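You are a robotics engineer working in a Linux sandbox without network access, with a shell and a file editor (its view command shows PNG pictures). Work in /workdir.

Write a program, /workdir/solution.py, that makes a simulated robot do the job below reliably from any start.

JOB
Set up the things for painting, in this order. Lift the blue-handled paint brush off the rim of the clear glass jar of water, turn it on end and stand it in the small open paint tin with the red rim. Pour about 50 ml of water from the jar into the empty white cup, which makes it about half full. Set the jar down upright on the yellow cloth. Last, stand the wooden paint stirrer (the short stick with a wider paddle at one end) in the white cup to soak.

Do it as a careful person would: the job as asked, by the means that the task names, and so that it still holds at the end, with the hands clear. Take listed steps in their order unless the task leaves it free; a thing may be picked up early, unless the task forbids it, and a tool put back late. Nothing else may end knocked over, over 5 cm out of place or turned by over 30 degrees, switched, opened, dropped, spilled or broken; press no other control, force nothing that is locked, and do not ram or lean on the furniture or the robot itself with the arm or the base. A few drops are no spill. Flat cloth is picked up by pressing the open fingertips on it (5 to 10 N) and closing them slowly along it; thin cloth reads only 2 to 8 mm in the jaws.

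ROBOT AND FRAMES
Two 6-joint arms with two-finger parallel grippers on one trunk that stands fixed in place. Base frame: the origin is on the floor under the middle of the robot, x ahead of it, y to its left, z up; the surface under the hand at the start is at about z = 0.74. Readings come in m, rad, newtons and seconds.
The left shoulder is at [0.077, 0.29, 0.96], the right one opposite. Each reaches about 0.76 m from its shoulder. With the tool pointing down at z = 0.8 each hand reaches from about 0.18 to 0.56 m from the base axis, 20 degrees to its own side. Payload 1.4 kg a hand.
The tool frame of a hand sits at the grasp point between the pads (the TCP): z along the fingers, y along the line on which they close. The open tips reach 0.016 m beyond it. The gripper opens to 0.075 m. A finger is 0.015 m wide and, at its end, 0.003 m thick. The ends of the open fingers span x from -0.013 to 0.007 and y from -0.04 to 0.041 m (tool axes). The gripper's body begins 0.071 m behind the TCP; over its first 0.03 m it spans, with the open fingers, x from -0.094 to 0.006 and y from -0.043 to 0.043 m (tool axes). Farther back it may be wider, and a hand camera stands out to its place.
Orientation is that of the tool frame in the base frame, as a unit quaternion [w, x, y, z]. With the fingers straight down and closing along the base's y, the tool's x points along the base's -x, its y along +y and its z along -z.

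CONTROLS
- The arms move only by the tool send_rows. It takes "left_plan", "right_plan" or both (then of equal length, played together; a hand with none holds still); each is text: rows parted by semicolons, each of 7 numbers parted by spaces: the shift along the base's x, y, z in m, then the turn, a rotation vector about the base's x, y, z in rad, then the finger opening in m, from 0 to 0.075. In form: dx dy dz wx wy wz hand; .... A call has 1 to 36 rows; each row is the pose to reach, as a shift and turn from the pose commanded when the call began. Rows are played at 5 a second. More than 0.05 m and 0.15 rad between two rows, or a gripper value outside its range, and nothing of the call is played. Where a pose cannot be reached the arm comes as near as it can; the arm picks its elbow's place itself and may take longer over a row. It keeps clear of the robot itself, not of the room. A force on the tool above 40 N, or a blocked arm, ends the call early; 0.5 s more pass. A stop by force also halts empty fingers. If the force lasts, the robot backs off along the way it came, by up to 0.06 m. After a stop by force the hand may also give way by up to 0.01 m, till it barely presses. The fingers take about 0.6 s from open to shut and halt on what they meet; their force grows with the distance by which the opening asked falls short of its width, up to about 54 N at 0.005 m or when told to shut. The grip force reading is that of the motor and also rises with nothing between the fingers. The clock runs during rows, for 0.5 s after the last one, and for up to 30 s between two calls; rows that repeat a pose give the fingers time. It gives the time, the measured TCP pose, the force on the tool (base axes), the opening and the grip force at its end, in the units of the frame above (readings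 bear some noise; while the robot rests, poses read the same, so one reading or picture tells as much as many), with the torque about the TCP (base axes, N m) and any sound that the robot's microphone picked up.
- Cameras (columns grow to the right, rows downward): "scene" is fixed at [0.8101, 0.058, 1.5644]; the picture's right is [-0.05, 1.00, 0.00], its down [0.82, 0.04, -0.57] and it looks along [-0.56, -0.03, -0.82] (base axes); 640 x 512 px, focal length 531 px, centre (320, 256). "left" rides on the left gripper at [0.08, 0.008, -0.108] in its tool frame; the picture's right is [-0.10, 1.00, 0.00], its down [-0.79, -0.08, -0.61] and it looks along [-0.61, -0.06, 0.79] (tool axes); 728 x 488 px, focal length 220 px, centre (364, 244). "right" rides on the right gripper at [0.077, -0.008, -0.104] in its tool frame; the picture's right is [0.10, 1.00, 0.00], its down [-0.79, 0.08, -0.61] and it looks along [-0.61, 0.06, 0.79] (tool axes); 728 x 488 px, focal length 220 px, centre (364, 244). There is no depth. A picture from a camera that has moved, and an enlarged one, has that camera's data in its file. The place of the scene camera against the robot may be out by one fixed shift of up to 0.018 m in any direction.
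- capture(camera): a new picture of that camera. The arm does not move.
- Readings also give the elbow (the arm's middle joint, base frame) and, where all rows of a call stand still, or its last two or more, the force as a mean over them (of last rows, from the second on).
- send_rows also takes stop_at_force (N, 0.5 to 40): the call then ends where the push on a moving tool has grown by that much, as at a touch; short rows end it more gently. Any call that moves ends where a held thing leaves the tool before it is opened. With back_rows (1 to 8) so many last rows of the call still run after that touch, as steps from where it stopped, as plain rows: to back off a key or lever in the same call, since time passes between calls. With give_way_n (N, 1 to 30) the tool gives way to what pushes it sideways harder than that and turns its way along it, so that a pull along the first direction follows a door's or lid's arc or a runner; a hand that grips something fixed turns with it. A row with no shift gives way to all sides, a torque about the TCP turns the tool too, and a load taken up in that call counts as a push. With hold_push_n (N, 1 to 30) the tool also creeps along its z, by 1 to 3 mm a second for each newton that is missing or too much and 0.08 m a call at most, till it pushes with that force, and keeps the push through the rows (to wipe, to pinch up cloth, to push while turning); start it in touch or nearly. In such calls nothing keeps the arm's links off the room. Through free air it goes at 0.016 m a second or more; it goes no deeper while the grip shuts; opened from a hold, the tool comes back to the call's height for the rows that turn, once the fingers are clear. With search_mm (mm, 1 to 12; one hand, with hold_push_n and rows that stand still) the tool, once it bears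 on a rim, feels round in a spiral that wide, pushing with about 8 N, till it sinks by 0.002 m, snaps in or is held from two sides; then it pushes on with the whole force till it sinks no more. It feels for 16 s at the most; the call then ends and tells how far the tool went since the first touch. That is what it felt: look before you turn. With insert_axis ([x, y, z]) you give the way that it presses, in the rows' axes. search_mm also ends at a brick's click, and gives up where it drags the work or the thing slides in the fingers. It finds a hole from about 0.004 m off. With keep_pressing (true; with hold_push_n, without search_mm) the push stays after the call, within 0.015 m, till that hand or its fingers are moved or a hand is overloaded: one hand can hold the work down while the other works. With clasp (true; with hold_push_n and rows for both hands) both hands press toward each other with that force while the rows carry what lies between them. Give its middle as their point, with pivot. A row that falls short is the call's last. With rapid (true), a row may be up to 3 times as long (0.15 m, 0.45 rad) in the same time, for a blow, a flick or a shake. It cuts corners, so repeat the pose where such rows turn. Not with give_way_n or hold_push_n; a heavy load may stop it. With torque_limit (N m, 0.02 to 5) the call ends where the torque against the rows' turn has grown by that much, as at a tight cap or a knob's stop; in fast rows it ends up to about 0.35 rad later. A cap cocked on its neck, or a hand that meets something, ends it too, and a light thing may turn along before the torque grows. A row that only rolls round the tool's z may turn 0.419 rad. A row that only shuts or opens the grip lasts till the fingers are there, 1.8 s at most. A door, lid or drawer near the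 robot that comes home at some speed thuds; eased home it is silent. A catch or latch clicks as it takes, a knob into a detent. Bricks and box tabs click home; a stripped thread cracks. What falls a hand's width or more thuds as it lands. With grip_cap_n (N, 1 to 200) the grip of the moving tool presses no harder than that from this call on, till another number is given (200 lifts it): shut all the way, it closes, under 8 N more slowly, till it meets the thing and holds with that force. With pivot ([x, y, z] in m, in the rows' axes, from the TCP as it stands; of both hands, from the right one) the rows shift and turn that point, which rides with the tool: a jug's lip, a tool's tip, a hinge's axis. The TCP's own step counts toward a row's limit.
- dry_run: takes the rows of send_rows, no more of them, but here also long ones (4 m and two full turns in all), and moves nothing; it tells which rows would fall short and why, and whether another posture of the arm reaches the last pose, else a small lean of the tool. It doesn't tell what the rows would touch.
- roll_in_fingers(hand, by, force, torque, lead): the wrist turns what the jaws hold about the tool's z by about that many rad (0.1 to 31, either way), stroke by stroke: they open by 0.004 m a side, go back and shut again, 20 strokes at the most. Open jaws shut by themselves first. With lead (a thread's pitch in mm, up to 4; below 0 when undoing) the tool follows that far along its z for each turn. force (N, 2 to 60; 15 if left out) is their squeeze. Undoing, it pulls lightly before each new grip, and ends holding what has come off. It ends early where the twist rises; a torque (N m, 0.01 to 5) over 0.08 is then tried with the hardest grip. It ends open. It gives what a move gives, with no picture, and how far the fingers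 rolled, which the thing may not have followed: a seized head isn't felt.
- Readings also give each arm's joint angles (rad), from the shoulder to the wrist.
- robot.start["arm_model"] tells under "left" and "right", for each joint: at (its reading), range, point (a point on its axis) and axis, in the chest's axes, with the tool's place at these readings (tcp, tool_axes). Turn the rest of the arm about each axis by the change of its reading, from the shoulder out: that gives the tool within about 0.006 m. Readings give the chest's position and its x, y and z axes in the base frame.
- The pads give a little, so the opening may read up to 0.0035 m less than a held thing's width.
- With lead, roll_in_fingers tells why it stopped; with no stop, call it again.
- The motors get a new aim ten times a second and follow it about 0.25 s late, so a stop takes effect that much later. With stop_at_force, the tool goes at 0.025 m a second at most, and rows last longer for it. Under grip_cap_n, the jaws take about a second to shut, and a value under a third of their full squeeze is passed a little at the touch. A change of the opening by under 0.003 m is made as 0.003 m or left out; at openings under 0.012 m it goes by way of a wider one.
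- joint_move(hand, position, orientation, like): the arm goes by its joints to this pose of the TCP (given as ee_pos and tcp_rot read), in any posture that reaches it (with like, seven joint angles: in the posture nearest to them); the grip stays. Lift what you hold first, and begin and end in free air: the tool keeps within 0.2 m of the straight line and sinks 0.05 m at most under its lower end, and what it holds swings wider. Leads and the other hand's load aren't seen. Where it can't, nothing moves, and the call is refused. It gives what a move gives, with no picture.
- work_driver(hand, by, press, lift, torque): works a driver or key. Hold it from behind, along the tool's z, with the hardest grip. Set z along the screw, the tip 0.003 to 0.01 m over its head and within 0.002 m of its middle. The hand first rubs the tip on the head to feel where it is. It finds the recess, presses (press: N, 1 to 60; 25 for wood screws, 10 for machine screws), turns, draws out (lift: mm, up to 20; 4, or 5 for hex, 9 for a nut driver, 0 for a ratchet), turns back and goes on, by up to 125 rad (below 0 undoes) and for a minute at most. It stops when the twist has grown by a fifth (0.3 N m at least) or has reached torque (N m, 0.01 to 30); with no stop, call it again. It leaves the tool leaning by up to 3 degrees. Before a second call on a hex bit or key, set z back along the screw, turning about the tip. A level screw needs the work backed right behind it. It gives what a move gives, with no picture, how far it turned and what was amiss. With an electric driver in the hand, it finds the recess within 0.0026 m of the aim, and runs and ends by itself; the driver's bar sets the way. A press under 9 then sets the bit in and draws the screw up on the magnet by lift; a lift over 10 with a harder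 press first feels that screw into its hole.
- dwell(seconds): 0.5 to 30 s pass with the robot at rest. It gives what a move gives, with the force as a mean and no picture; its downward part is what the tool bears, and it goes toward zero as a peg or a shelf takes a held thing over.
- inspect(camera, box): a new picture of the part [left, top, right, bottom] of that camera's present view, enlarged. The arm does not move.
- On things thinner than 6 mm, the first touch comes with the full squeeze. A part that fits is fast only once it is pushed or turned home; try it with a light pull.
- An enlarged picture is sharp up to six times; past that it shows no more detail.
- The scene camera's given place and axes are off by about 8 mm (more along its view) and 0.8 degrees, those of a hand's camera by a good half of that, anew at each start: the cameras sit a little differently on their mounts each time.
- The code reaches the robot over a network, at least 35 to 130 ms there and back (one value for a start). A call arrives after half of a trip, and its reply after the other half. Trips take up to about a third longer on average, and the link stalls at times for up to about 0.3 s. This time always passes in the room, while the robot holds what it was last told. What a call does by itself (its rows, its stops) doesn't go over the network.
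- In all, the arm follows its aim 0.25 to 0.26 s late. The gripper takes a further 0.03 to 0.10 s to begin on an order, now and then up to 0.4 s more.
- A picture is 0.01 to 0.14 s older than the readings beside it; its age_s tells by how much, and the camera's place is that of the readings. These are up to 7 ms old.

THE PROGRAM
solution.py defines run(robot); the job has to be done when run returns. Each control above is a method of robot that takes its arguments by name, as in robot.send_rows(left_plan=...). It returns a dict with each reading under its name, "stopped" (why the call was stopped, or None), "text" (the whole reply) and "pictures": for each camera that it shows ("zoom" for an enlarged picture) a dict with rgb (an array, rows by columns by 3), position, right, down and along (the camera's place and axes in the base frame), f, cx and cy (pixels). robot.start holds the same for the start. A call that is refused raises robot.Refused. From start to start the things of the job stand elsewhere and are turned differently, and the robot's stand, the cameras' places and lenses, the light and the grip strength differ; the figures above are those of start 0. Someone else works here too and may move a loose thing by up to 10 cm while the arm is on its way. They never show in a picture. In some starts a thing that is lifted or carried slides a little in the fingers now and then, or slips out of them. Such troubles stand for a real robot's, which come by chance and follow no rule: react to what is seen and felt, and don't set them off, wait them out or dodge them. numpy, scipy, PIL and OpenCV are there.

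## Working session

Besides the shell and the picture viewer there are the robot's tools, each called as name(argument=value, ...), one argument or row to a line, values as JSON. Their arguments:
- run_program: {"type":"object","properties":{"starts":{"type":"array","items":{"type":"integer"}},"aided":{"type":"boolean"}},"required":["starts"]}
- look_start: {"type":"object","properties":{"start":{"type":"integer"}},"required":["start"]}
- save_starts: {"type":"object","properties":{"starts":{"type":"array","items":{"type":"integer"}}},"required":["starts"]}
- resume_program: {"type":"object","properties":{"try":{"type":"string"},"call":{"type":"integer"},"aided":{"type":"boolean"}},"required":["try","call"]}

Start 0 reads:
clock: 0.0
left_ee_pos: [0.3048, 0.1312, 1.0115]
left_tcp_rot: [-0.005, 0.003, 1.0, 0.004]
left_wrist_force: [-0.1, -0.2, -0.4]
left_torque: [0.03, -0.03, 0.0]
left_width: 0.075
left_grasp_force: 0.1
left_joint angles: [0.529, 0.262, 0.0, 1.405, 1.489, 1.573, 0.524]
left_elbow: [0.1359, 0.2551, 1.215]
right_ee_pos: [0.261, -0.0781, 1.0115]
right_tcp_rot: [0.0, -0.002, 1.0, 0.004]
right_wrist_force: [-1.2, 0.4, -0.8]
right_torque: [-0.02, 0.01, -0.04]
right_width: 0.075
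right_grasp_force: 0.0
right_joint angles: [0.735, 0.229, 0.0, 1.445, 1.464, 1.566, 0.731]
right_elbow: [0.119, -0.2471, 1.217]
chest position: [0.0001, -0.0, 0.9599]
chest axes: [[1.0, -0.0002, 0.0], [0.0002, 1.0, 0.0], [0.0, 0.0, 1.0]]
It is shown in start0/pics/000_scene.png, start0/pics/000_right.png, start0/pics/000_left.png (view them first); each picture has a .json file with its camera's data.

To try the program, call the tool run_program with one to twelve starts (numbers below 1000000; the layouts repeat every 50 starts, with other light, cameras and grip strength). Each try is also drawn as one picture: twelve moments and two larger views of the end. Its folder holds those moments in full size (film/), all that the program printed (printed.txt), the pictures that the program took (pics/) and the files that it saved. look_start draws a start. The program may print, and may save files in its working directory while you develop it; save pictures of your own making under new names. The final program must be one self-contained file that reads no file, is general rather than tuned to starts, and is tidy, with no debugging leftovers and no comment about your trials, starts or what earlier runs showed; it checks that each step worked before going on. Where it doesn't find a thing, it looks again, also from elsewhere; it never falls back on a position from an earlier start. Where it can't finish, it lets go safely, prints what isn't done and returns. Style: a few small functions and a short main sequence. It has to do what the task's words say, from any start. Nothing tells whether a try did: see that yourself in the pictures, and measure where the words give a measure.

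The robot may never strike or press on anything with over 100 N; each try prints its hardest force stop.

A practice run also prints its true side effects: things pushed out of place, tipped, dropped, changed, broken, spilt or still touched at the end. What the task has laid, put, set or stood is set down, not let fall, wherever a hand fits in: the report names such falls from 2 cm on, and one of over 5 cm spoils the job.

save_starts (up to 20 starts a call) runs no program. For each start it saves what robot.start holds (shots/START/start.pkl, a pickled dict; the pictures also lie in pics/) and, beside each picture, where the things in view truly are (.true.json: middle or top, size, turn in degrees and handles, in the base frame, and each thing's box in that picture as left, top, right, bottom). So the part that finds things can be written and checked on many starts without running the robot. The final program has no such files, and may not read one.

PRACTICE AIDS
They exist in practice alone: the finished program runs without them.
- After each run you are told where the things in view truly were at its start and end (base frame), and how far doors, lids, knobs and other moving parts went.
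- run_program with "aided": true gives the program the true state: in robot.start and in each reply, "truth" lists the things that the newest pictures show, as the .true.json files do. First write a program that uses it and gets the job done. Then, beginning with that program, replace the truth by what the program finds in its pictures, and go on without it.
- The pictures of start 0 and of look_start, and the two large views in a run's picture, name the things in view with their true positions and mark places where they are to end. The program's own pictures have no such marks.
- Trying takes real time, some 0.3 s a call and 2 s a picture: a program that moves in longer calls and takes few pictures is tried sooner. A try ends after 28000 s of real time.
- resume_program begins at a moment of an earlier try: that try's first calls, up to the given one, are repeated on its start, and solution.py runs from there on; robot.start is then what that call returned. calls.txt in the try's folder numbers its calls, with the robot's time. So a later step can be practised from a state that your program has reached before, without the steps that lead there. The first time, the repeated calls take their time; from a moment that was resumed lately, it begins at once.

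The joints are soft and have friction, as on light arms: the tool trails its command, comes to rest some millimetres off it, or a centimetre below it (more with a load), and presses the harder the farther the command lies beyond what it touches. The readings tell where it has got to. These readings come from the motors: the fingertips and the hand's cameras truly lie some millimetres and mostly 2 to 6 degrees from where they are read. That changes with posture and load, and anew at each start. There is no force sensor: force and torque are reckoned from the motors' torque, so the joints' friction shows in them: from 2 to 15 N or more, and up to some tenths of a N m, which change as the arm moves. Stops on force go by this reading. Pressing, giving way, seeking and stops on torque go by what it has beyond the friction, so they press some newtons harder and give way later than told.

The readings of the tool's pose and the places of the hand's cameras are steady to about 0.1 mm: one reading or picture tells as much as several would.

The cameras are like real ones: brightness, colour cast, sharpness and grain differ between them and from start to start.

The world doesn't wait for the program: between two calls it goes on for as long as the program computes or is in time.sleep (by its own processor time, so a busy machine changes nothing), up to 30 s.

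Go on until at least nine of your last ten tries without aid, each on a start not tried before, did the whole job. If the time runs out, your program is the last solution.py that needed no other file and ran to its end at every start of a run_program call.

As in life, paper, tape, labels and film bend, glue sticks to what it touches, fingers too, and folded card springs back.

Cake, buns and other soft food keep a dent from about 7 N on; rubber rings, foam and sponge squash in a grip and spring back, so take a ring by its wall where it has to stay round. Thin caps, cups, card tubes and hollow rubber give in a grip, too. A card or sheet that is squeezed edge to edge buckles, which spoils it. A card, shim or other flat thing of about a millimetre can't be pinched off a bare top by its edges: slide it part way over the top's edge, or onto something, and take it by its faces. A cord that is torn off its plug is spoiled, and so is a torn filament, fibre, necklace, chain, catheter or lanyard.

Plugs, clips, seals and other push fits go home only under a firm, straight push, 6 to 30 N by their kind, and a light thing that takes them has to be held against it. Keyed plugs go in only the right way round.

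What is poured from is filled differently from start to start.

```bash
cd /workdir; ls -laR . | head -50; for f in start0/pics/*.json; do echo $f; cat $f; echo; done; nproc; free -g; python3 -c "import cv2, scipy, numpy; print(cv2.__version__, scipy.__version__, numpy.__version__)"; pip list 2>/dev/null
```

```text
.:
total 16
drwxr-xr-x  4 agent agent 4096 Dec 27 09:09 .
drwxr-xr-x 22 root  root  4096 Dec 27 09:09 ..
drwxr-xr-x  2 agent agent 4096 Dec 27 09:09 pics
drwxr-xr-x  3 agent agent 4096 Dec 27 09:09 start0

./pics:
total 8
drwxr-xr-x 2 agent agent 4096 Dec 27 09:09 .
drwxr-xr-x 4 agent agent 4096 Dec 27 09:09 ..

./start0:
total 12
drwxr-xr-x 3 agent agent 4096 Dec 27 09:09 .
drwxr-xr-x 4 agent agent 4096 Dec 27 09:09 ..
drwxr-xr-x 2 agent agent 4096 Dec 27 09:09 pics

./start0/pics:
total 1580
drwxr-xr-x 2 agent agent   4096 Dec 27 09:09 .
drwxr-xr-x 3 agent agent   4096 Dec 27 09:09 ..
-rw-r--r-- 1 agent agent    195 Jan  1  1970 000_left.json
-rw-r--r-- 1 agent agent 553991 Jan  1  1970 000_left.png
-rw-r--r-- 1 agent agent    194 Jan  1  1970 000_right.json
-rw-r--r-- 1 agent agent 514853 Jan  1  1970 000_right.png
-rw-r--r-- 1 agent agent    196 Jan  1  1970 000_scene.json
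-rw-r--r-- 1 agent agent 521364 Jan  1  1970 000_scene.png
start0/pics/000_left.json
{"position": [0.2262, 0.1389, 1.12], "right": [0.1056, 0.9944, 0.0054], "down": [0.793, -0.0875, 0.6029], "along": [0.5999, -0.0594, -0.7978], "f": 220.5, "cx": 364.0, "cy": 244.0, "age_s": 0.02}
start0/pics/000_right.json
{"position": [0.183, -0.087, 1.117], "right": [-0.0982, 0.9951, 0.0061], "down": [0.7868, 0.074, 0.6129], "along": [0.6094, 0.065, -0.7902], "f": 220.5, "cx": 364.0, "cy": 244.0, "age_s": 0.045}
start0/pics/000_scene.json
{"position": [0.8101, 0.058, 1.5644], "right": [-0.0492, 0.9988, 0.0], "down": [0.8238, 0.0406, -0.5655], "along": [-0.5648, -0.0278, -0.8248], "f": 531.3, "cx": 320.0, "cy": 256.0, "age_s": 0.12}
2
               total        used        free      shared  buff/cache   available
Mem:               3           0           3           0           0           3
Swap:              0           0           0
4.12.0 1.16.1 2.3.5
```

View /workdir/start0/pics/000_scene.png

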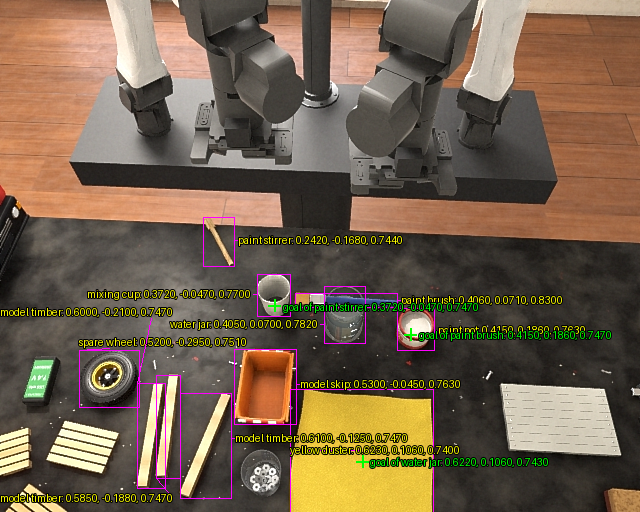

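View /workdir/start0/pics/000_left.png

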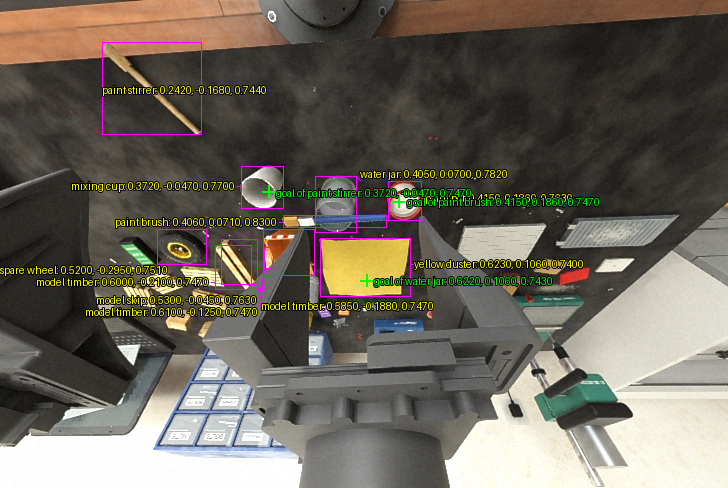

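View /workdir/start0/pics/000_right.png

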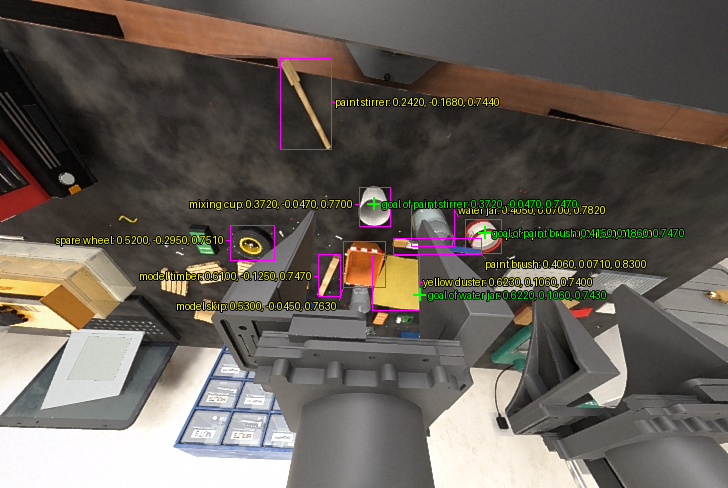

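save_starts(
  starts=[0,1,2,3,4,5,6,7,8,9,10,11,12,13,14,15,16,17,18,19],
)

```text
shots/0: start.pkl, pics/000_scene.true.json, pics/000_right.true.json, pics/000_left.true.json
shots/1: start.pkl, pics/000_scene.true.json, pics/000_right.true.json, pics/000_left.true.json
shots/2: start.pkl, pics/000_scene.true.json, pics/000_right.true.json, pics/000_left.true.json
shots/3: start.pkl, pics/000_scene.true.json, pics/000_right.true.json, pics/000_left.true.json
shots/4: start.pkl, pics/000_scene.true.json, pics/000_right.true.json, pics/000_left.true.json
shots/5: start.pkl, pics/000_scene.true.json, pics/000_right.true.json, pics/000_left.true.json
shots/6: start.pkl, pics/000_scene.true.json, pics/000_right.true.json, pics/000_left.true.json
shots/7: start.pkl, pics/000_scene.true.json, pics/000_right.true.json, pics/000_left.true.json
shots/8: start.pkl, pics/000_scene.true.json, pics/000_right.true.json, pics/000_left.true.json
shots/9: start.pkl, pics/000_scene.true.json, pics/000_right.true.json, pics/000_left.true.json
shots/10: start.pkl, pics/000_scene.true.json, pics/000_right.true.json, pics/000_left.true.json
shots/11: start.pkl, pics/000_scene.true.json, pics/000_right.true.json, pics/000_left.true.json
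shots/12: start.pkl, pics/000_scene.true.json, pics/000_right.true.json, pics/000_left.true.json
shots/13: start.pkl, pics/000_scene.true.json, pics/000_right.true.json, pics/000_left.true.json
shots/14: start.pkl, pics/000_scene.true.json, pics/000_right.true.json, pics/000_left.true.json
shots/15: start.pkl, pics/000_scene.true.json, pics/000_right.true.json, pics/000_left.true.json
shots/16: start.pkl, pics/000_scene.true.json, pics/000_right.true.json, pics/000_left.true.json
shots/17: start.pkl, pics/000_scene.true.json, pics/000_right.true.json, pics/000_left.true.json
shots/18: start.pkl, pics/000_scene.true.json, pics/000_right.true.json, pics/000_left.true.json
shots/19: start.pkl, pics/000_scene.true.json, pics/000_right.true.json, pics/000_left.true.json
```

```bash
cd /workdir; ls shots/0 shots/0/pics; cat shots/0/pics/000_scene.true.json; echo; python3 -c "
import pickle,pprint
d=pickle.load(open('shots/0/start.pkl','rb'))
for k,v in d.items():
    if k=='pictures':
        for c,p in v.items(): print(c,{a:(b if a!='rgb' else b.shape) for a,b in p.items()})
    else: print(k, v)
"
```

```text
shots/0:
pics
start.pkl

shots/0/pics:
000_left.json
000_left.png
000_left.true.json
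000_right.json
000_right.png
000_right.true.json
000_scene.json
000_scene.png
000_scene.true.json
{"time_s": 0.0, "things": [{"name": "paint brush", "centre": [0.406, 0.071, 0.83], "size": [0.158, 0.018, 0.012], "yaw": -90.0, "tilt": 15, "foot_top_z": [0.821, 0.84], "box": [295, 293, 397, 307]}, {"name": "paint pot", "centre": [0.415, 0.186, 0.763], "size": [0.054, 0.053, 0.045], "yaw": 24.0, "tilt": 0, "foot_top_z": [0.74, 0.785], "box": [397, 308, 434, 350]}, {"name": "water jar", "centre": [0.405, 0.07, 0.782], "size": [0.064, 0.064, 0.085], "yaw": -90.0, "tilt": 0, "foot_top_z": [0.74, 0.825], "box": [324, 286, 365, 343]}, {"name": "mixing cup", "centre": [0.372, -0.047, 0.77], "size": [0.054, 0.053, 0.06], "yaw": 180.0, "tilt": 0, "foot_top_z": [0.74, 0.8], "box": [257, 274, 290, 316]}, {"name": "yellow duster", "centre": [0.623, 0.106, 0.74], "corners": [[0.722, 0.203, 0.741], [0.523, 0.21, 0.741], [0.517, 0.012, 0.741], [0.716, 0.006, 0.742]], "top_z": 0.742, "own_corners": [[0.523, 0.21, 0.741], [0.517, 0.012, 0.741], [0.716, 0.006, 0.742], [0.722, 0.203, 0.741]], "lies_open": 1.0, "box": [290, 389, 433, 512]}, {"name": "paint stirrer", "centre": [0.242, -0.168, 0.744], "size": [0.122, 0.014, 0.008], "yaw": -148.0, "tilt": 0, "foot_top_z": [0.74, 0.748], "box": [203, 217, 234, 266]}, {"name": "model skip", "centre": [0.53, -0.045, 0.763], "size": [0.108, 0.086, 0.046], "yaw": 0.0, "tilt": 0, "foot_top_z": [0.74, 0.786], "box": [234, 349, 296, 424]}, {"name": "spare wheel", "centre": [0.52, -0.295, 0.751], "size": [0.086, 0.086, 0.022], "yaw": -90.0, "tilt": 0, "foot_top_z": [0.74, 0.762], "box": [79, 350, 139, 407]}, {"name": "model timber", "centre": [0.585, -0.188, 0.747], "size": [0.014, 0.15, 0.014], "yaw": -85.0, "tilt": 0, "foot_top_z": [0.74, 0.754], "box":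 [156, 375, 180, 478]}, {"name": "model timber", "centre": [0.61, -0.125, 0.747], "size": [0.014, 0.15, 0.014], "yaw": -104.0, "tilt": 0, "foot_top_z": [0.74, 0.754], "box": [180, 393, 231, 498]}, {"name": "model timber", "centre": [0.6, -0.21, 0.747], "size": [0.014, 0.15, 0.014], "yaw": -86.0, "tilt": 0, "foot_top_z": [0.74, 0.754], "box": [137, 383, 165, 488]}]}
stopped None
text clock: 0.0
left_ee_pos: [0.3048, 0.1312, 1.0115]
left_tcp_rot: [-0.005, 0.003, 1.0, 0.004]
left_wrist_force: [-0.1, -0.2, -0.4]
left_torque: [0.03, -0.03, 0.0]
left_width: 0.075
left_grasp_force: 0.1
left_joint angles: [0.529, 0.262, 0.0, 1.405, 1.489, 1.573, 0.524]
left_elbow: [0.1359, 0.2551, 1.215]
right_ee_pos: [0.261, -0.0781, 1.0115]
right_tcp_rot: [0.0, -0.002, 1.0, 0.004]
right_wrist_force: [-1.2, 0.4, -0.8]
right_torque: [-0.02, 0.01, -0.04]
right_width: 0.075
right_grasp_force: 0.0
right_joint angles: [0.735, 0.229, 0.0, 1.445, 1.464, 1.566, 0.731]
right_elbow: [0.119, -0.2471, 1.217]
chest position: [0.0001, -0.0, 0.9599]
chest axes: [[1.0, -0.0002, 0.0], [0.0002, 1.0, 0.0], [0.0, 0.0, 1.0]]
clock 0.0
left_ee_pos [0.3048, 0.1312, 1.0115]
left_tcp_rot [-0.005, 0.003, 1.0, 0.004]
left_wrist_force [-0.1, -0.2, -0.4]
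left_torque [0.03, -0.03, 0.0]
left_width 0.075
left_grasp_force 0.1
left_joint angles [0.529, 0.262, 0.0, 1.405, 1.489, 1.573, 0.524]
left_elbow [0.1359, 0.2551, 1.215]
right_ee_pos [0.261, -0.0781, 1.0115]
right_tcp_rot [0.0, -0.002, 1.0, 0.004]
right_wrist_force [-1.2, 0.4, -0.8]
right_torque [-0.02, 0.01, -0.04]
right_width 0.075
right_grasp_force 0.0
right_joint angles [0.735, 0.229, 0.0, 1.445, 1.464, 1.566, 0.731]
right_elbow [0.119, -0.2471, 1.217]
chest position [0.0001, -0.0, 0.9599]
chest axes [[1.0, -0.0002, 0.0], [0.0002, 1.0, 0.0], [0.0, 0.0, 1.0]]
scene {'position': array([0.8101, 0.058 , 1.5644]), 'right': array([-0.0492,  0.9988,  0.    ]), 'down': array([ 0.8238,  0.0406, -0.5655]), 'along': array([-0.5648, -0.0278, -0.8248]), 'f': 531.3, 'cx': 320.0, 'cy': 256.0, 'age_s': 0.12, 'rgb': (512, 640, 3)}
right {'position': array([ 0.183, -0.087,  1.117]), 'right': array([-0.0982,  0.9951,  0.0061]), 'down': array([0.7868, 0.074 , 0.6129]), 'along': array([ 0.6094,  0.065 , -0.7902]), 'f': 220.5, 'cx': 364.0, 'cy': 244.0, 'age_s': 0.045, 'rgb': (488, 728, 3)}
left {'position': array([0.2262, 0.1389, 1.12  ]), 'right': array([0.1056, 0.9944, 0.0054]), 'down': array([ 0.793 , -0.0875,  0.6029]), 'along': array([ 0.5999, -0.0594, -0.7978]), 'f': 220.5, 'cx': 364.0, 'cy': 244.0, 'age_s': 0.02, 'rgb': (488, 728, 3)}
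arm_model {'left': {'at': [0.52971, 0.26093, 0.0, 1.40534, 1.48842, 1.57202, 0.52395], 'range': [[-2.58309, 3.01942], [-1.53589, 2.05949], [0.0, 0.0], [0.03491, 3.05433], [-1.53589, 1.53589], [0.03491, 3.10669], [-2.05949, 2.05949]], 'point': [[0.06, 0.3, -0.0409], [0.0772, 0.2899, 0.0], [0.0772, 0.2899, 0.0], [0.136, 0.2555, 0.2551], [0.3514, 0.1293, 0.2914], [0.3847, 0.1099, 0.2169], [0.3502, 0.1301, 0.1821]], 'axis': [[0.0, 0.0, -1.0], [0.5052, 0.863, 0.0], [0.0, 0.0, 0.0], [0.5052, 0.863, 0.0], [0.5052, 0.863, 0.0], [0.8629, -0.5052, -0.0131], [0.0107, -0.0077, 0.9999]], 'slides': [False, False, False, False, False, False, False], 'tcp': [0.3048, 0.1314, 0.0516], 'tool_axes': [[-0.9999, 0.0057, 0.0107], [0.0058, 1.0, 0.0076], [-0.0107, 0.0077, -0.9999]]}, 'right': {'at': [0.73426, 0.22777, 0.0, 1.44478, 1.46381, 1.56608, 0.73112], 'range': [[-2.58309, 3.01942], [-1.53589, 2.05949], [0.0, 0.0], [0.03491, 3.05433], [-1.53589, 1.53589], [0.03491, 3.10669], [-2.05949, 2.05949]], 'point': [[0.06, -0.3, -0.0409], [0.0748, -0.2866, 0.0], [0.0748, -0.2866, 0.0], [0.1191, -0.2466, 0.2572], [0.3046, -0.0792, 0.292], [0.3342, -0.0525, 0.2182], [0.3049, -0.0788, 0.1827]], 'axis': [[0.0, 0.0, 1.0], [-0.67, 0.7424, 0.0], [0.0, 0.0, 0.0], [-0.67, 0.7424, 0.0], [-0.67, 0.7424, 0.0], [-0.7423, -0.67, -0.0051], [0.0006, 0.007, -1.0]], 'slides': [False, False, False, False, False, False, False], 'tcp': [0.261, -0.078, 0.0516], 'tool_axes': [[-1.0, -0.0031, -0.0007], [-0.0031, 1.0, 0.007], [0.0006, 0.007, -1.0]]}}
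```

save_starts(
  starts=[20,21,22,23,24,25,26,27,28,29,30,31,32,33,34,35,36,37,38,39],
)

```text
shots/20: start.pkl, pics/000_scene.true.json, pics/000_right.true.json, pics/000_left.true.json
shots/21: start.pkl, pics/000_scene.true.json, pics/000_right.true.json, pics/000_left.true.json
shots/22: start.pkl, pics/000_scene.true.json, pics/000_right.true.json, pics/000_left.true.json
shots/23: start.pkl, pics/000_scene.true.json, pics/000_right.true.json, pics/000_left.true.json
shots/24: start.pkl, pics/000_scene.true.json, pics/000_right.true.json, pics/000_left.true.json
shots/25: start.pkl, pics/000_scene.true.json, pics/000_right.true.json, pics/000_left.true.json
shots/26: start.pkl, pics/000_scene.true.json, pics/000_right.true.json, pics/000_left.true.json
shots/27: start.pkl, pics/000_scene.true.json, pics/000_right.true.json, pics/000_left.true.json
shots/28: start.pkl, pics/000_scene.true.json, pics/000_right.true.json, pics/000_left.true.json
shots/29: start.pkl, pics/000_scene.true.json, pics/000_right.true.json, pics/000_left.true.json
shots/30: start.pkl, pics/000_scene.true.json, pics/000_right.true.json, pics/000_left.true.json
shots/31: start.pkl, pics/000_scene.true.json, pics/000_right.true.json, pics/000_left.true.json
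shots/32: start.pkl, pics/000_scene.true.json, pics/000_right.true.json, pics/000_left.true.json
shots/33: start.pkl, pics/000_scene.true.json, pics/000_right.true.json, pics/000_left.true.json
shots/34: start.pkl, pics/000_scene.true.json, pics/000_right.true.json, pics/000_left.true.json
shots/35: start.pkl, pics/000_scene.true.json, pics/000_right.true.json, pics/000_left.true.json
shots/36: start.pkl, pics/000_scene.true.json, pics/000_right.true.json, pics/000_left.true.json
shots/37: start.pkl, pics/000_scene.true.json, pics/000_right.true.json, pics/000_left.true.json
shots/38: start.pkl, pics/000_scene.true.json, pics/000_right.true.json, pics/000_left.true.json
shots/39: start.pkl, pics/000_scene.true.json, pics/000_right.true.json, pics/000_left.true.json
```

```bash
cd /workdir; mkdir -p dev; cat > dev/tab.py <<'E'
import json,glob,sys,pickle
import numpy as np
for s in sorted(int(p.split('/')[1]) for p in glob.glob('shots/*')):
    T={}
    for c in ['scene','left','right']:
        for t in json.load(open(f'shots/{s}/pics/000_{c}.true.json'))['things']:
            T.setdefault(t['name'],t)
    d=pickle.load(open(f'shots/{s}/start.pkl','rb'))
    o=f'{s:2d} '
    for n,k in [('paint brush','B'),('water jar','J'),('paint pot','P'),('mixing cup','C'),('paint stirrer','S'),('yellow duster','D')]:
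        t=T.get(n)
        if t is None: o+=f'{k} none '; continue
        o+=f"{k}({t['centre'][0]:.3f},{t['centre'][1]:+.3f},{t['centre'][2]:.3f}"+(f",{t['yaw']:+4.0f}" if k in 'BS' else '')+") "
    print(o)
    if len(sys.argv)>1:
        print('    ',[T[n].get('size') for n in ['paint brush','water jar','paint pot','mixing cup','paint stirrer']], [n for n in T], d['pictures']['scene']['position'], d['left_ee_pos'],d['right_ee_pos'])
E
python3 dev/tab.py 1
python3 -c "
import cv2,numpy as np
for k in range(2):
    ims=[cv2.imread(f'shots/{s}/pics/000_scene.png') for s in range(k*6,k*6+6)]
    cv2.imwrite(f'dev/m{k}.png',np.vstack([np.hstack(ims[:3]),np.hstack(ims[3:])]))
"
```

```text
 0 B(0.406,+0.071,0.830, -90) J(0.405,+0.070,0.782) P(0.415,+0.186,0.763) C(0.372,-0.047,0.770) S(0.242,-0.168,0.744,-148) D(0.623,+0.106,0.740) 
     [[0.158, 0.018, 0.012], [0.064, 0.064, 0.085], [0.054, 0.053, 0.045], [0.054, 0.053, 0.06], [0.122, 0.014, 0.008]] ['paint brush', 'paint pot', 'water jar', 'mixing cup', 'yellow duster', 'paint stirrer', 'model skip', 'spare wheel', 'model timber'] [0.8101 0.058  1.5644] [0.3048, 0.1312, 1.0115] [0.261, -0.0781, 1.0115]
 1 B(0.406,+0.071,0.830, -90) J(0.405,+0.070,0.782) P(0.327,+0.288,0.763) C(0.412,-0.012,0.770) S(0.399,-0.241,0.744,+105) D(0.623,+0.106,0.740) 
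     [[0.158, 0.018, 0.012], [0.064, 0.064, 0.085], [0.054, 0.053, 0.045], [0.054, 0.053, 0.06], [0.122, 0.014, 0.008]] ['paint brush', 'paint pot', 'water jar', 'mixing cup', 'yellow duster', 'paint stirrer', 'model skip', 'spare floor panel', 'spare wheel', 'model timber'] [ 0.8161 -0.6784  1.7631] [0.2897, 0.1688, 1.0115] [0.263, -0.0689, 1.0111]
 2 B(0.356,+0.071,0.830, -90) J(0.355,+0.070,0.782) P(0.353,+0.179,0.763) C(0.366,-0.015,0.770) S(0.218,-0.166,0.744, -62) D(0.573,+0.106,0.740) 
     [[0.158, 0.018, 0.012], [0.064, 0.064, 0.085], [0.054, 0.053, 0.045], [0.054, 0.053, 0.06], [0.122, 0.014, 0.008]] ['paint brush', 'paint pot', 'water jar', 'mixing cup', 'yellow duster', 'paint stirrer', 'stray screw', 'model skip', 'spare wheel', 'model timber', 'spare floor panel', 'cup of nuts'] [ 0.9916 -0.0995  1.3048] [0.2891, 0.1687, 1.0305] [0.257, -0.0917, 1.0113]
 3 B(0.406,+0.071,0.830, -90) J(0.405,+0.070,0.782) P(0.412,+0.245,0.763) C(0.401,-0.033,0.770) S(0.278,-0.077,0.744,  -8) D(0.623,+0.106,0.740) 
     [[0.158, 0.018, 0.012], [0.064, 0.064, 0.085], [0.054, 0.053, 0.045], [0.054, 0.053, 0.06], [0.122, 0.014, 0.008]] ['paint brush', 'paint pot', 'water jar', 'mixing cup', 'yellow duster', 'paint stirrer', 'model skip', 'spare wheel', 'model timber', 'spare floor panel'] [ 1.0559 -0.4547  1.6179] [0.2768, 0.1883, 1.011] [0.2556, -0.0987, 1.0108]
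 4 B(0.406,+0.121,0.830, -90) J(0.405,+0.120,0.782) P(0.290,+0.252,0.763) C(0.423,-0.064,0.770) S(0.286,-0.115,0.744, -83) D(0.623,+0.156,0.740) 
     [[0.158, 0.018, 0.012], [0.064, 0.064, 0.085], [0.054, 0.053, 0.045], [0.054, 0.053, 0.06], [0.122, 0.014, 0.008]] ['paint brush', 'paint pot', 'water jar', 'mixing cup', 'yellow duster', 'paint stirrer', 'model skip', 'spare wheel', 'spare floor panel', 'model timber'] [0.8194 0.4431 1.4339] [0.3183, 0.2321, 1.0111] [0.2622, -0.0705, 1.0114]
 5 B(0.406,+0.021,0.830, -90) J(0.405,+0.020,0.782) P(0.352,+0.266,0.763) C(0.400,-0.064,0.770) S(0.317,-0.207,0.744, -95) D(0.623,+0.056,0.740) 
     [[0.158, 0.018, 0.012], [0.064, 0.064, 0.085], [0.054, 0.053, 0.045], [0.054, 0.053, 0.06], [0.122, 0.014, 0.008]] ['paint brush', 'paint pot', 'water jar', 'mixing cup', 'yellow duster', 'paint stirrer', 'model skip', 'spare floor panel', 'model timber'] [ 0.5768 -0.451   1.5626] [0.2981, 0.1541, 1.0116] [0.2584, -0.0889, 1.0113]
 6 B(0.406,+0.071,0.830, -90) J(0.405,+0.070,0.782) P(0.377,+0.262,0.763) C(0.424,-0.033,0.770) S(0.274,-0.200,0.744,-143) D(0.623,+0.106,0.740) 
     [[0.158, 0.018, 0.012], [0.064, 0.064, 0.085], [0.054, 0.053, 0.045], [0.054, 0.053, 0.06], [0.122, 0.014, 0.008]] ['paint brush', 'paint pot', 'water jar', 'mixing cup', 'yellow duster', 'paint stirrer', 'stray screw', 'model skip', 'spare wheel', 'model timber', 'green battery', 'cup of nuts', 'spare floor panel'] [ 1.0335 -0.0765  1.3308] [0.3018, 0.1425, 1.0117] [0.3046, -0.1337, 1.0116]
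 7 B(0.406,+0.021,0.830, -90) J(0.405,+0.020,0.782) P(0.395,+0.218,0.763) C(0.426,-0.149,0.770) S(0.302,-0.256,0.744,+103) D(0.623,+0.056,0.740) 
     [[0.158, 0.018, 0.012], [0.064, 0.064, 0.085], [0.054, 0.053, 0.045], [0.054, 0.053, 0.06], [0.122, 0.014, 0.008]] ['paint brush', 'paint pot', 'water jar', 'mixing cup', 'yellow duster', 'paint stirrer', 'model skip', 'spare wheel', 'model timber', 'cup of nuts'] [0.8339 0.3052 1.5114] [0.2532, 0.1053, 1.0108] [0.3027, -0.138, 1.0116]
 8 B(0.456,+0.121,0.830, -90) J(0.455,+0.120,0.782) P(0.393,+0.256,0.763) C(0.459,+0.035,0.770) S(0.373,-0.167,0.744, -19) D(0.673,+0.156,0.740) 
     [[0.158, 0.018, 0.012], [0.064, 0.064, 0.085], [0.054, 0.053, 0.045], [0.054, 0.053, 0.06], [0.122, 0.014, 0.008]] ['paint brush', 'paint pot', 'water jar', 'mixing cup', 'yellow duster', 'paint stirrer', 'model skip', 'spare wheel'] [0.9429 0.3627 1.407 ] [0.2823, 0.1802, 1.0107] [0.2647, -0.0675, 1.0112]
 9 B(0.406,+0.121,0.830, -90) J(0.405,+0.120,0.782) P(0.301,+0.324,0.763) C(0.412,-0.067,0.770) S(0.292,-0.122,0.744, +87) D(0.623,+0.156,0.740) 
     [[0.158, 0.018, 0.012], [0.064, 0.064, 0.085], [0.054, 0.053, 0.045], [0.054, 0.053, 0.06], [0.122, 0.014, 0.008]] ['paint brush', 'paint pot', 'water jar', 'mixing cup', 'yellow duster', 'paint stirrer', 'model skip', 'spare wheel', 'model timber'] [0.9343 0.0335 1.4507] [0.2803, 0.1828, 1.011] [0.2673, -0.0507, 1.0118]
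10 B(0.406,+0.021,0.830, -90) J(0.405,+0.020,0.782) P(0.339,+0.247,0.763) C(0.421,-0.170,0.770) S(0.362,-0.264,0.744,+152) D(0.623,+0.056,0.740) 
     [[0.158, 0.018, 0.012], [0.064, 0.064, 0.085], [0.054, 0.053, 0.045], [0.054, 0.053, 0.06], [0.122, 0.014, 0.008]] ['paint brush', 'paint pot', 'water jar', 'mixing cup', 'yellow duster', 'paint stirrer', 'stray screw', 'model skip', 'loading ramp', 'spare floor panel', 'spare wheel', 'model timber', 'cup of nuts', 'plywood bracket blank'] [ 1.0328 -0.0042  1.4484] [0.2755, 0.4435, 1.012] [0.3046, -0.1393, 1.0118]
11 B(0.406,+0.071,0.830, -90) J(0.405,+0.070,0.782) P(0.407,+0.327,0.763) C(0.415,-0.065,0.770) S(0.392,-0.164,0.744, -31) D(0.623,+0.106,0.740) 
     [[0.158, 0.018, 0.012], [0.064, 0.064, 0.085], [0.054, 0.053, 0.045], [0.054, 0.053, 0.06], [0.122, 0.014, 0.008]] ['paint brush', 'paint pot', 'water jar', 'mixing cup', 'yellow duster', 'paint stirrer', 'model skip', 'stray screw', 'spare wheel', 'model timber', 'spare floor panel'] [0.9467 0.1471 1.4739] [0.289, 0.1649, 1.0115] [0.2559, -0.0938, 1.0111]
12 B(0.406,+0.071,0.830, -90) J(0.405,+0.070,0.782) P(0.425,+0.235,0.763) C(0.402,-0.034,0.770) S(0.314,-0.228,0.744, -80) D(0.623,+0.106,0.740) 
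     [[0.158, 0.018, 0.012], [0.064, 0.064, 0.085], [0.054, 0.053, 0.045], [0.054, 0.053, 0.06], [0.122, 0.014, 0.008]] ['paint brush', 'paint pot', 'water jar', 'mixing cup', 'yellow duster', 'paint stirrer', 'stray screw', 'model skip', 'spare wheel', 'model timber', 'spare floor panel'] [ 0.8784 -0.0524  1.5362] [0.2943, 0.16, 1.0115] [0.2602, -0.0851, 1.0115]
13 B(0.456,+0.071,0.830, -90) J(0.455,+0.070,0.782) P(0.312,+0.174,0.763) C(0.444,-0.033,0.770) S(0.384,-0.249,0.744,+148) D(0.673,+0.106,0.740) 
     [[0.158, 0.018, 0.012], [0.064, 0.064, 0.085], [0.054, 0.053, 0.045], [0.054, 0.053, 0.06], [0.122, 0.014, 0.008]] ['paint brush', 'paint pot', 'water jar', 'mixing cup', 'yellow duster', 'paint stirrer', 'model skip', 'spare floor panel', 'loading ramp'] [0.8595 0.1603 1.6328] [0.2558, 0.4671, 1.0084] [0.2546, -0.0995, 1.0116]
14 B(0.456,+0.021,0.830, -90) J(0.455,+0.020,0.782) P(0.316,+0.191,0.763) C(0.471,-0.161,0.770) S(0.438,-0.310,0.744, +86) D(0.673,+0.056,0.740) 
     [[0.158, 0.018, 0.012], [0.064, 0.064, 0.085], [0.054, 0.053, 0.045], [0.054, 0.053, 0.06], [0.122, 0.014, 0.008]] ['paint brush', 'paint pot', 'water jar', 'mixing cup', 'yellow duster', 'paint stirrer', 'model skip', 'loading ramp', 'spare wheel', 'spare floor panel', 'model timber'] [ 0.7859 -0.4848  1.5217] [0.2778, 0.4402, 1.0091] [0.2983, -0.1482, 1.0116]
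15 B(0.456,+0.121,0.830, -90) J(0.455,+0.120,0.782) P(0.414,+0.218,0.763) C(0.474,-0.023,0.770) S(0.340,-0.116,0.744,-119) D(0.673,+0.156,0.740) 
     [[0.158, 0.018, 0.012], [0.064, 0.064, 0.085], [0.054, 0.053, 0.045], [0.054, 0.053, 0.06], [0.122, 0.014, 0.008]] ['paint brush', 'paint pot', 'water jar', 'mixing cup', 'yellow duster', 'paint stirrer', 'stray screw', 'model skip', 'spare wheel'] [ 0.787  -0.2849  1.5367] [0.3, 0.147, 1.0114] [0.267, -0.0533, 1.0113]
16 B(0.406,+0.121,0.830, -90) J(0.405,+0.120,0.782) P(0.371,+0.197,0.763) C(0.424,+0.011,0.770) S(0.344,-0.084,0.744, +68) D(0.623,+0.156,0.740) 
     [[0.158, 0.018, 0.012], [0.064, 0.064, 0.085], [0.054, 0.053, 0.045], [0.054, 0.053, 0.06], [0.122, 0.014, 0.008]] ['paint brush', 'paint pot', 'water jar', 'mixing cup', 'yellow duster', 'paint stirrer', 'stray screw', 'model skip', 'spare floor panel', 'spare wheel', 'model timber'] [0.9178 0.4048 1.341 ] [0.3161, 0.235, 1.0117] [0.2703, -0.0422, 1.0108]
17 B(0.456,+0.021,0.830, -90) J(0.455,+0.020,0.782) P(0.412,+0.117,0.763) C(0.475,-0.171,0.770) S(0.373,-0.289,0.744, -68) D(0.673,+0.056,0.740) 
     [[0.158, 0.018, 0.012], [0.064, 0.064, 0.085], [0.054, 0.053, 0.045], [0.054, 0.053, 0.06], [0.122, 0.014, 0.008]] ['paint brush', 'paint pot', 'water jar', 'mixing cup', 'yellow duster', 'paint stirrer', 'spare wheel', 'model skip', 'model timber', 'green battery', 'near cab door'] [0.5695 0.5028 1.4404] [0.2564, 0.0985, 1.0112] [0.3239, -0.225, 1.0112]
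18 B(0.406,+0.071,0.830, -90) J(0.405,+0.070,0.782) P(0.372,+0.238,0.763) C(0.422,-0.066,0.770) S(0.397,-0.238,0.744,+106) D(0.623,+0.106,0.740) 
     [[0.158, 0.018, 0.012], [0.064, 0.064, 0.085], [0.054, 0.053, 0.045], [0.054, 0.053, 0.06], [0.122, 0.014, 0.008]] ['paint brush', 'paint pot', 'water jar', 'mixing cup', 'yellow duster', 'paint stirrer', 'model skip', 'spare wheel', 'model timber', 'green battery', 'cup of nuts', 'spare floor panel'] [1.0631 0.0482 1.3164] [0.3013, 0.1415, 1.0115] [0.3049, -0.1381, 1.0116]
19 B(0.406,+0.121,0.830, -90) J(0.405,+0.120,0.782) P(0.299,+0.277,0.763) C(0.423,+0.019,0.770) S(0.303,-0.163,0.744,-127) D(0.623,+0.156,0.740) 
     [[0.158, 0.018, 0.012], [0.064, 0.064, 0.085], [0.054, 0.053, 0.045], [0.054, 0.053, 0.06], [0.122, 0.014, 0.008]] ['paint brush', 'paint pot', 'water jar', 'mixing cup', 'yellow duster', 'paint stirrer', 'stray screw', 'model skip', 'spare wheel', 'model timber'] [ 0.6073 -0.361   1.5626] [0.2835, 0.1772, 1.0109] [0.2655, -0.0615, 1.0118]
20 B(0.356,+0.021,0.830, -90) J(0.355,+0.020,0.782) P(0.322,+0.175,0.763) C(0.374,-0.061,0.770) S(0.214,-0.222,0.744,+151) D(0.573,+0.056,0.740) 
     [[0.158, 0.018, 0.012], [0.064, 0.064, 0.085], [0.054, 0.053, 0.045], [0.054, 0.053, 0.06], [0.122, 0.014, 0.008]] ['paint brush', 'paint pot', 'water jar', 'mixing cup', 'yellow duster', 'paint stirrer', 'stray screw', 'model skip', 'model timber', 'spare wheel', 'spare floor panel', 'cup of nuts'] [ 0.5651 -0.5162  1.4775] [0.2527, 0.1018, 1.0119] [0.2552, -0.0974, 1.0109]
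21 B(0.356,+0.071,0.830, -90) J(0.355,+0.070,0.782) P(0.322,+0.309,0.763) C(0.369,-0.070,0.770) S(0.271,-0.242,0.744,+111) D(0.573,+0.106,0.740) 
     [[0.158, 0.018, 0.012], [0.064, 0.064, 0.085], [0.054, 0.053, 0.045], [0.054, 0.053, 0.06], [0.122, 0.014, 0.008]] ['paint brush', 'paint pot', 'water jar', 'mixing cup', 'yellow duster', 'paint stirrer', 'model skip', 'spare wheel', 'model timber', 'cup of nuts', 'spare floor panel', 'green battery', 'model pallet'] [1.024  0.0149 1.3445] [0.298, 0.148, 1.0118] [0.3068, -0.1286, 1.0107]
22 B(0.406,+0.071,0.830, -90) J(0.405,+0.070,0.782) P(0.447,+0.215,0.763) C(0.389,-0.175,0.770) S(0.282,-0.214,0.744,-131) D(0.623,+0.106,0.740) 
     [[0.158, 0.018, 0.012], [0.064, 0.064, 0.085], [0.054, 0.053, 0.045], [0.054, 0.053, 0.06], [0.122, 0.014, 0.008]] ['paint brush', 'paint pot', 'water jar', 'mixing cup', 'yellow duster', 'paint stirrer', 'stray screw', 'model skip', 'spare wheel', 'spare floor panel', 'model timber', 'loading ramp', 'green battery', 'near cab door'] [0.9748 0.4393 1.4174] [0.2678, 0.4528, 1.0086] [0.2903, -0.1655, 1.0116]
23 B(0.456,+0.121,0.830, -90) J(0.455,+0.120,0.782) P(0.494,+0.252,0.763) C(0.439,+0.025,0.770) S(0.347,-0.139,0.744,-138) D(0.673,+0.156,0.740) 
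     [[0.158, 0.018, 0.012], [0.064, 0.064, 0.085], [0.054, 0.053, 0.045], [0.054, 0.053, 0.06], [0.122, 0.014, 0.008]] ['paint brush', 'paint pot', 'water jar', 'mixing cup', 'yellow duster', 'paint stirrer', 'stray screw', 'model skip', 'spare wheel'] [1.0141 0.3389 1.3299] [0.2764, 0.1846, 1.011] [0.2651, -0.0677, 1.0113]
24 B(0.356,+0.071,0.830, -90) J(0.355,+0.070,0.782) P(0.295,+0.233,0.763) C(0.316,-0.078,0.770) S(0.268,-0.145,0.744,  -7) D(0.573,+0.106,0.740) 
     [[0.158, 0.018, 0.012], [0.064, 0.064, 0.085], [0.054, 0.053, 0.045], [0.054, 0.053, 0.06], [0.122, 0.014, 0.008]] ['paint brush', 'paint pot', 'water jar', 'mixing cup', 'yellow duster', 'paint stirrer', 'model skip', 'model timber', 'spare wheel', 'spare floor panel', 'cup of nuts'] [ 0.8693 -0.6348  1.6101] [0.2925, 0.1618, 1.0115] [0.265, -0.0622, 1.0121]
25 B(0.456,+0.071,0.830, -90) J(0.455,+0.070,0.782) P(0.376,+0.143,0.763) C(0.432,-0.056,0.770) S(0.407,-0.259,0.744, +54) D(0.673,+0.106,0.740) 
     [[0.158, 0.018, 0.012], [0.064, 0.064, 0.085], [0.054, 0.053, 0.045], [0.054, 0.053, 0.06], [0.122, 0.014, 0.008]] ['paint brush', 'paint pot', 'water jar', 'mixing cup', 'yellow duster', 'paint stirrer', 'model skip', 'spare floor panel', 'loading ramp'] [0.5613 0.6237 1.5824] [0.261, 0.4631, 1.0087] [0.2591, -0.0869, 1.0112]
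26 B(0.456,+0.021,0.830, -90) J(0.455,+0.020,0.782) P(0.367,+0.103,0.763) C(0.456,-0.090,0.770) S(0.426,-0.268,0.744, +30) D(0.673,+0.056,0.740) 
     [[0.158, 0.018, 0.012], [0.064, 0.064, 0.085], [0.054, 0.053, 0.045], [0.054, 0.053, 0.06], [0.122, 0.014, 0.008]] ['paint brush', 'paint pot', 'water jar', 'mixing cup', 'yellow duster', 'paint stirrer', 'model skip', 'spare wheel', 'model timber'] [ 0.8483 -0.2491  1.5764] [0.2536, 0.1031, 1.0104] [0.2923, -0.1556, 1.0112]
27 B(0.456,+0.071,0.830, -90) J(0.455,+0.070,0.782) P(0.457,+0.166,0.763) C(0.365,-0.028,0.770) S(0.353,-0.164,0.744,+142) D(0.673,+0.106,0.740) 
     [[0.158, 0.018, 0.012], [0.064, 0.064, 0.085], [0.054, 0.053, 0.045], [0.054, 0.053, 0.06], [0.122, 0.014, 0.008]] ['paint brush', 'paint pot', 'water jar', 'mixing cup', 'yellow duster', 'paint stirrer', 'model skip'] [0.9848 0.2328 1.4044] [0.2881, 0.1654, 1.0114] [0.2611, -0.0826, 1.011]
28 B(0.406,+0.071,0.830, -90) J(0.405,+0.070,0.782) P(0.452,+0.215,0.763) C(0.415,-0.112,0.770) S(0.391,-0.224,0.744,+168) D(0.623,+0.106,0.740) 
     [[0.158, 0.018, 0.012], [0.064, 0.064, 0.085], [0.054, 0.053, 0.045], [0.054, 0.053, 0.06], [0.122, 0.014, 0.008]] ['paint brush', 'paint pot', 'water jar', 'mixing cup', 'yellow duster', 'paint stirrer', 'model skip', 'stray screw', 'spare wheel', 'model timber', 'green battery', 'spare floor panel', 'cup of nuts', 'model pallet'] [0.9723 0.2448 1.3485] [0.2997, 0.1496, 1.0112] [0.3012, -0.142, 1.0113]
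29 B(0.520,-0.016,0.830, -45) J(0.520,-0.017,0.782) P(0.370,+0.079,0.763) C(0.525,-0.144,0.770) S(0.599,-0.276,0.744, -78) D(0.648,+0.162,0.740) 
     [[0.158, 0.018, 0.012], [0.064, 0.064, 0.085], [0.054, 0.053, 0.045], [0.054, 0.053, 0.06], [0.122, 0.014, 0.008]] ['paint brush', 'paint pot', 'water jar', 'mixing cup', 'yellow duster', 'paint stirrer', 'spare floor panel'] [0.7126 0.3899 1.6023] [0.2568, 0.0914, 1.0113] [0.2808, -0.1804, 1.0114]
30 B(0.456,+0.071,0.830, -90) J(0.455,+0.070,0.782) P(0.449,+0.224,0.763) C(0.470,-0.120,0.770) S(0.319,-0.163,0.744,+169) D(0.673,+0.106,0.740) 
     [[0.158, 0.018, 0.012], [0.064, 0.064, 0.085], [0.054, 0.053, 0.045], [0.054, 0.053, 0.06], [0.122, 0.014, 0.008]] ['paint brush', 'paint pot', 'water jar', 'mixing cup', 'yellow duster', 'paint stirrer', 'model skip'] [ 0.8058 -0.6914  1.699 ] [0.3027, 0.1398, 1.0119] [0.2595, -0.0867, 1.0112]
31 B(0.356,+0.121,0.830, -90) J(0.355,+0.120,0.782) P(0.386,+0.302,0.763) C(0.359,+0.020,0.770) S(0.299,-0.168,0.744, +21) D(0.573,+0.156,0.740) 
     [[0.158, 0.018, 0.012], [0.064, 0.064, 0.085], [0.054, 0.053, 0.045], [0.054, 0.053, 0.06], [0.122, 0.014, 0.008]] ['paint brush', 'paint pot', 'water jar', 'mixing cup', 'yellow duster', 'paint stirrer', 'model skip', 'spare floor panel', 'model timber', 'spare wheel', 'cup of nuts'] [0.8425 0.6898 1.7227] [0.3079, 0.2466, 1.0109] [0.2686, -0.0336, 1.0118]
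32 B(0.406,+0.071,0.830, -90) J(0.405,+0.070,0.782) P(0.415,+0.310,0.763) C(0.411,-0.109,0.770) S(0.334,-0.190,0.744, +89) D(0.623,+0.106,0.740) 
     [[0.158, 0.018, 0.012], [0.064, 0.064, 0.085], [0.054, 0.053, 0.045], [0.054, 0.053, 0.06], [0.122, 0.014, 0.008]] ['paint brush', 'paint pot', 'water jar', 'mixing cup', 'yellow duster', 'paint stirrer', 'stray screw', 'model skip', 'spare floor panel', 'loading ramp', 'spare wheel', 'model timber'] [0.941  0.4816 1.4398] [0.2527, 0.4701, 1.0101] [0.2577, -0.0929, 1.0113]
33 B(0.406,+0.121,0.830, -90) J(0.405,+0.120,0.782) P(0.337,+0.306,0.763) C(0.403,-0.015,0.770) S(0.349,-0.181,0.744,+144) D(0.623,+0.156,0.740) 
     [[0.158, 0.018, 0.012], [0.064, 0.064, 0.085], [0.054, 0.053, 0.045], [0.054, 0.053, 0.06], [0.122, 0.014, 0.008]] ['paint brush', 'paint pot', 'water jar', 'mixing cup', 'yellow duster', 'paint stirrer', 'model skip', 'spare wheel', 'model timber'] [ 0.67   -0.3783  1.506 ] [0.2828, 0.1762, 1.0115] [0.2585, -0.0875, 1.0113]
34 B(0.456,+0.121,0.830, -90) J(0.455,+0.120,0.782) P(0.425,+0.334,0.763) C(0.462,-0.061,0.770) S(0.373,-0.138,0.744, +59) D(0.673,+0.156,0.740) 
     [[0.158, 0.018, 0.012], [0.064, 0.064, 0.085], [0.054, 0.053, 0.045], [0.054, 0.053, 0.06], [0.122, 0.014, 0.008]] ['paint brush', 'paint pot', 'water jar', 'mixing cup', 'yellow duster', 'paint stirrer', 'model skip', 'spare wheel', 'spare floor panel'] [0.6948 0.5872 1.4602] [0.3234, 0.2276, 1.0113] [0.2664, -0.0604, 1.0117]
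35 B(0.456,+0.071,0.830, -90) J(0.455,+0.070,0.782) P(0.447,+0.306,0.763) C(0.399,-0.051,0.770) S(0.337,-0.226,0.744, +27) D(0.673,+0.106,0.740) 
     [[0.158, 0.018, 0.012], [0.064, 0.064, 0.085], [0.054, 0.053, 0.045], [0.054, 0.053, 0.06], [0.122, 0.014, 0.008]] ['paint brush', 'paint pot', 'water jar', 'mixing cup', 'yellow duster', 'paint stirrer', 'model skip', 'stray screw', 'spare wheel'] [ 1.067  -0.0481  1.3674] [0.2857, 0.171, 1.0111] [0.2652, -0.068, 1.0117]
36 B(0.356,+0.071,0.830, -90) J(0.355,+0.070,0.782) P(0.295,+0.302,0.763) C(0.347,-0.091,0.770) S(0.232,-0.144,0.744, -21) D(0.573,+0.106,0.740) 
     [[0.158, 0.018, 0.012], [0.064, 0.064, 0.085], [0.054, 0.053, 0.045], [0.054, 0.053, 0.06], [0.122, 0.014, 0.008]] ['paint brush', 'paint pot', 'water jar', 'mixing cup', 'yellow duster', 'paint stirrer', 'stray screw', 'model skip', 'spare wheel', 'model timber', 'cup of nuts', 'spare floor panel'] [0.9621 0.0857 1.3522] [0.3077, 0.1278, 1.0121] [0.2569, -0.0948, 1.0108]
37 B(0.520,-0.016,0.830, -45) J(0.520,-0.017,0.782) P(0.361,+0.014,0.763) C(0.593,-0.078,0.770) S(0.604,-0.239,0.744,-100) D(0.648,+0.162,0.740) 
     [[0.158, 0.018, 0.012], [0.064, 0.064, 0.085], [0.054, 0.053, 0.045], [0.054, 0.053, 0.06], [0.122, 0.014, 0.008]] ['paint brush', 'paint pot', 'water jar', 'mixing cup', 'yellow duster', 'paint stirrer', 'stray screw', 'spare floor panel', 'loading ramp'] [ 1.1101 -0.2336  1.4142] [0.2589, 0.0905, 1.0115] [0.3062, -0.133, 1.0114]
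38 B(0.406,+0.071,0.830, -90) J(0.405,+0.070,0.782) P(0.421,+0.288,0.763) C(0.428,-0.042,0.770) S(0.347,-0.120,0.744, +86) D(0.623,+0.106,0.740) 
     [[0.158, 0.018, 0.012], [0.064, 0.064, 0.085], [0.054, 0.053, 0.045], [0.054, 0.053, 0.06], [0.122, 0.014, 0.008]] ['paint brush', 'paint pot', 'water jar', 'mixing cup', 'yellow duster', 'paint stirrer', 'model skip', 'spare wheel', 'model timber', 'spare floor panel'] [0.8683 0.3394 1.4497] [0.2974, 0.1537, 1.0112] [0.2577, -0.0923, 1.0118]
39 B(0.406,+0.071,0.830, -90) J(0.405,+0.070,0.782) P(0.363,+0.252,0.763) C(0.409,-0.014,0.770) S(0.380,-0.180,0.744, +69) D(0.623,+0.106,0.740) 
     [[0.158, 0.018, 0.012], [0.064, 0.064, 0.085], [0.054, 0.053, 0.045], [0.054, 0.053, 0.06], [0.122, 0.014, 0.008]] ['paint brush', 'paint pot', 'water jar', 'mixing cup', 'yellow duster', 'paint stirrer', 'model skip', 'stray screw', 'spare wheel', 'model timber', 'spare floor panel'] [ 0.6566 -0.3995  1.5164] [0.2855, 0.1708, 1.0114] [0.2639, -0.0719, 1.0115]
```

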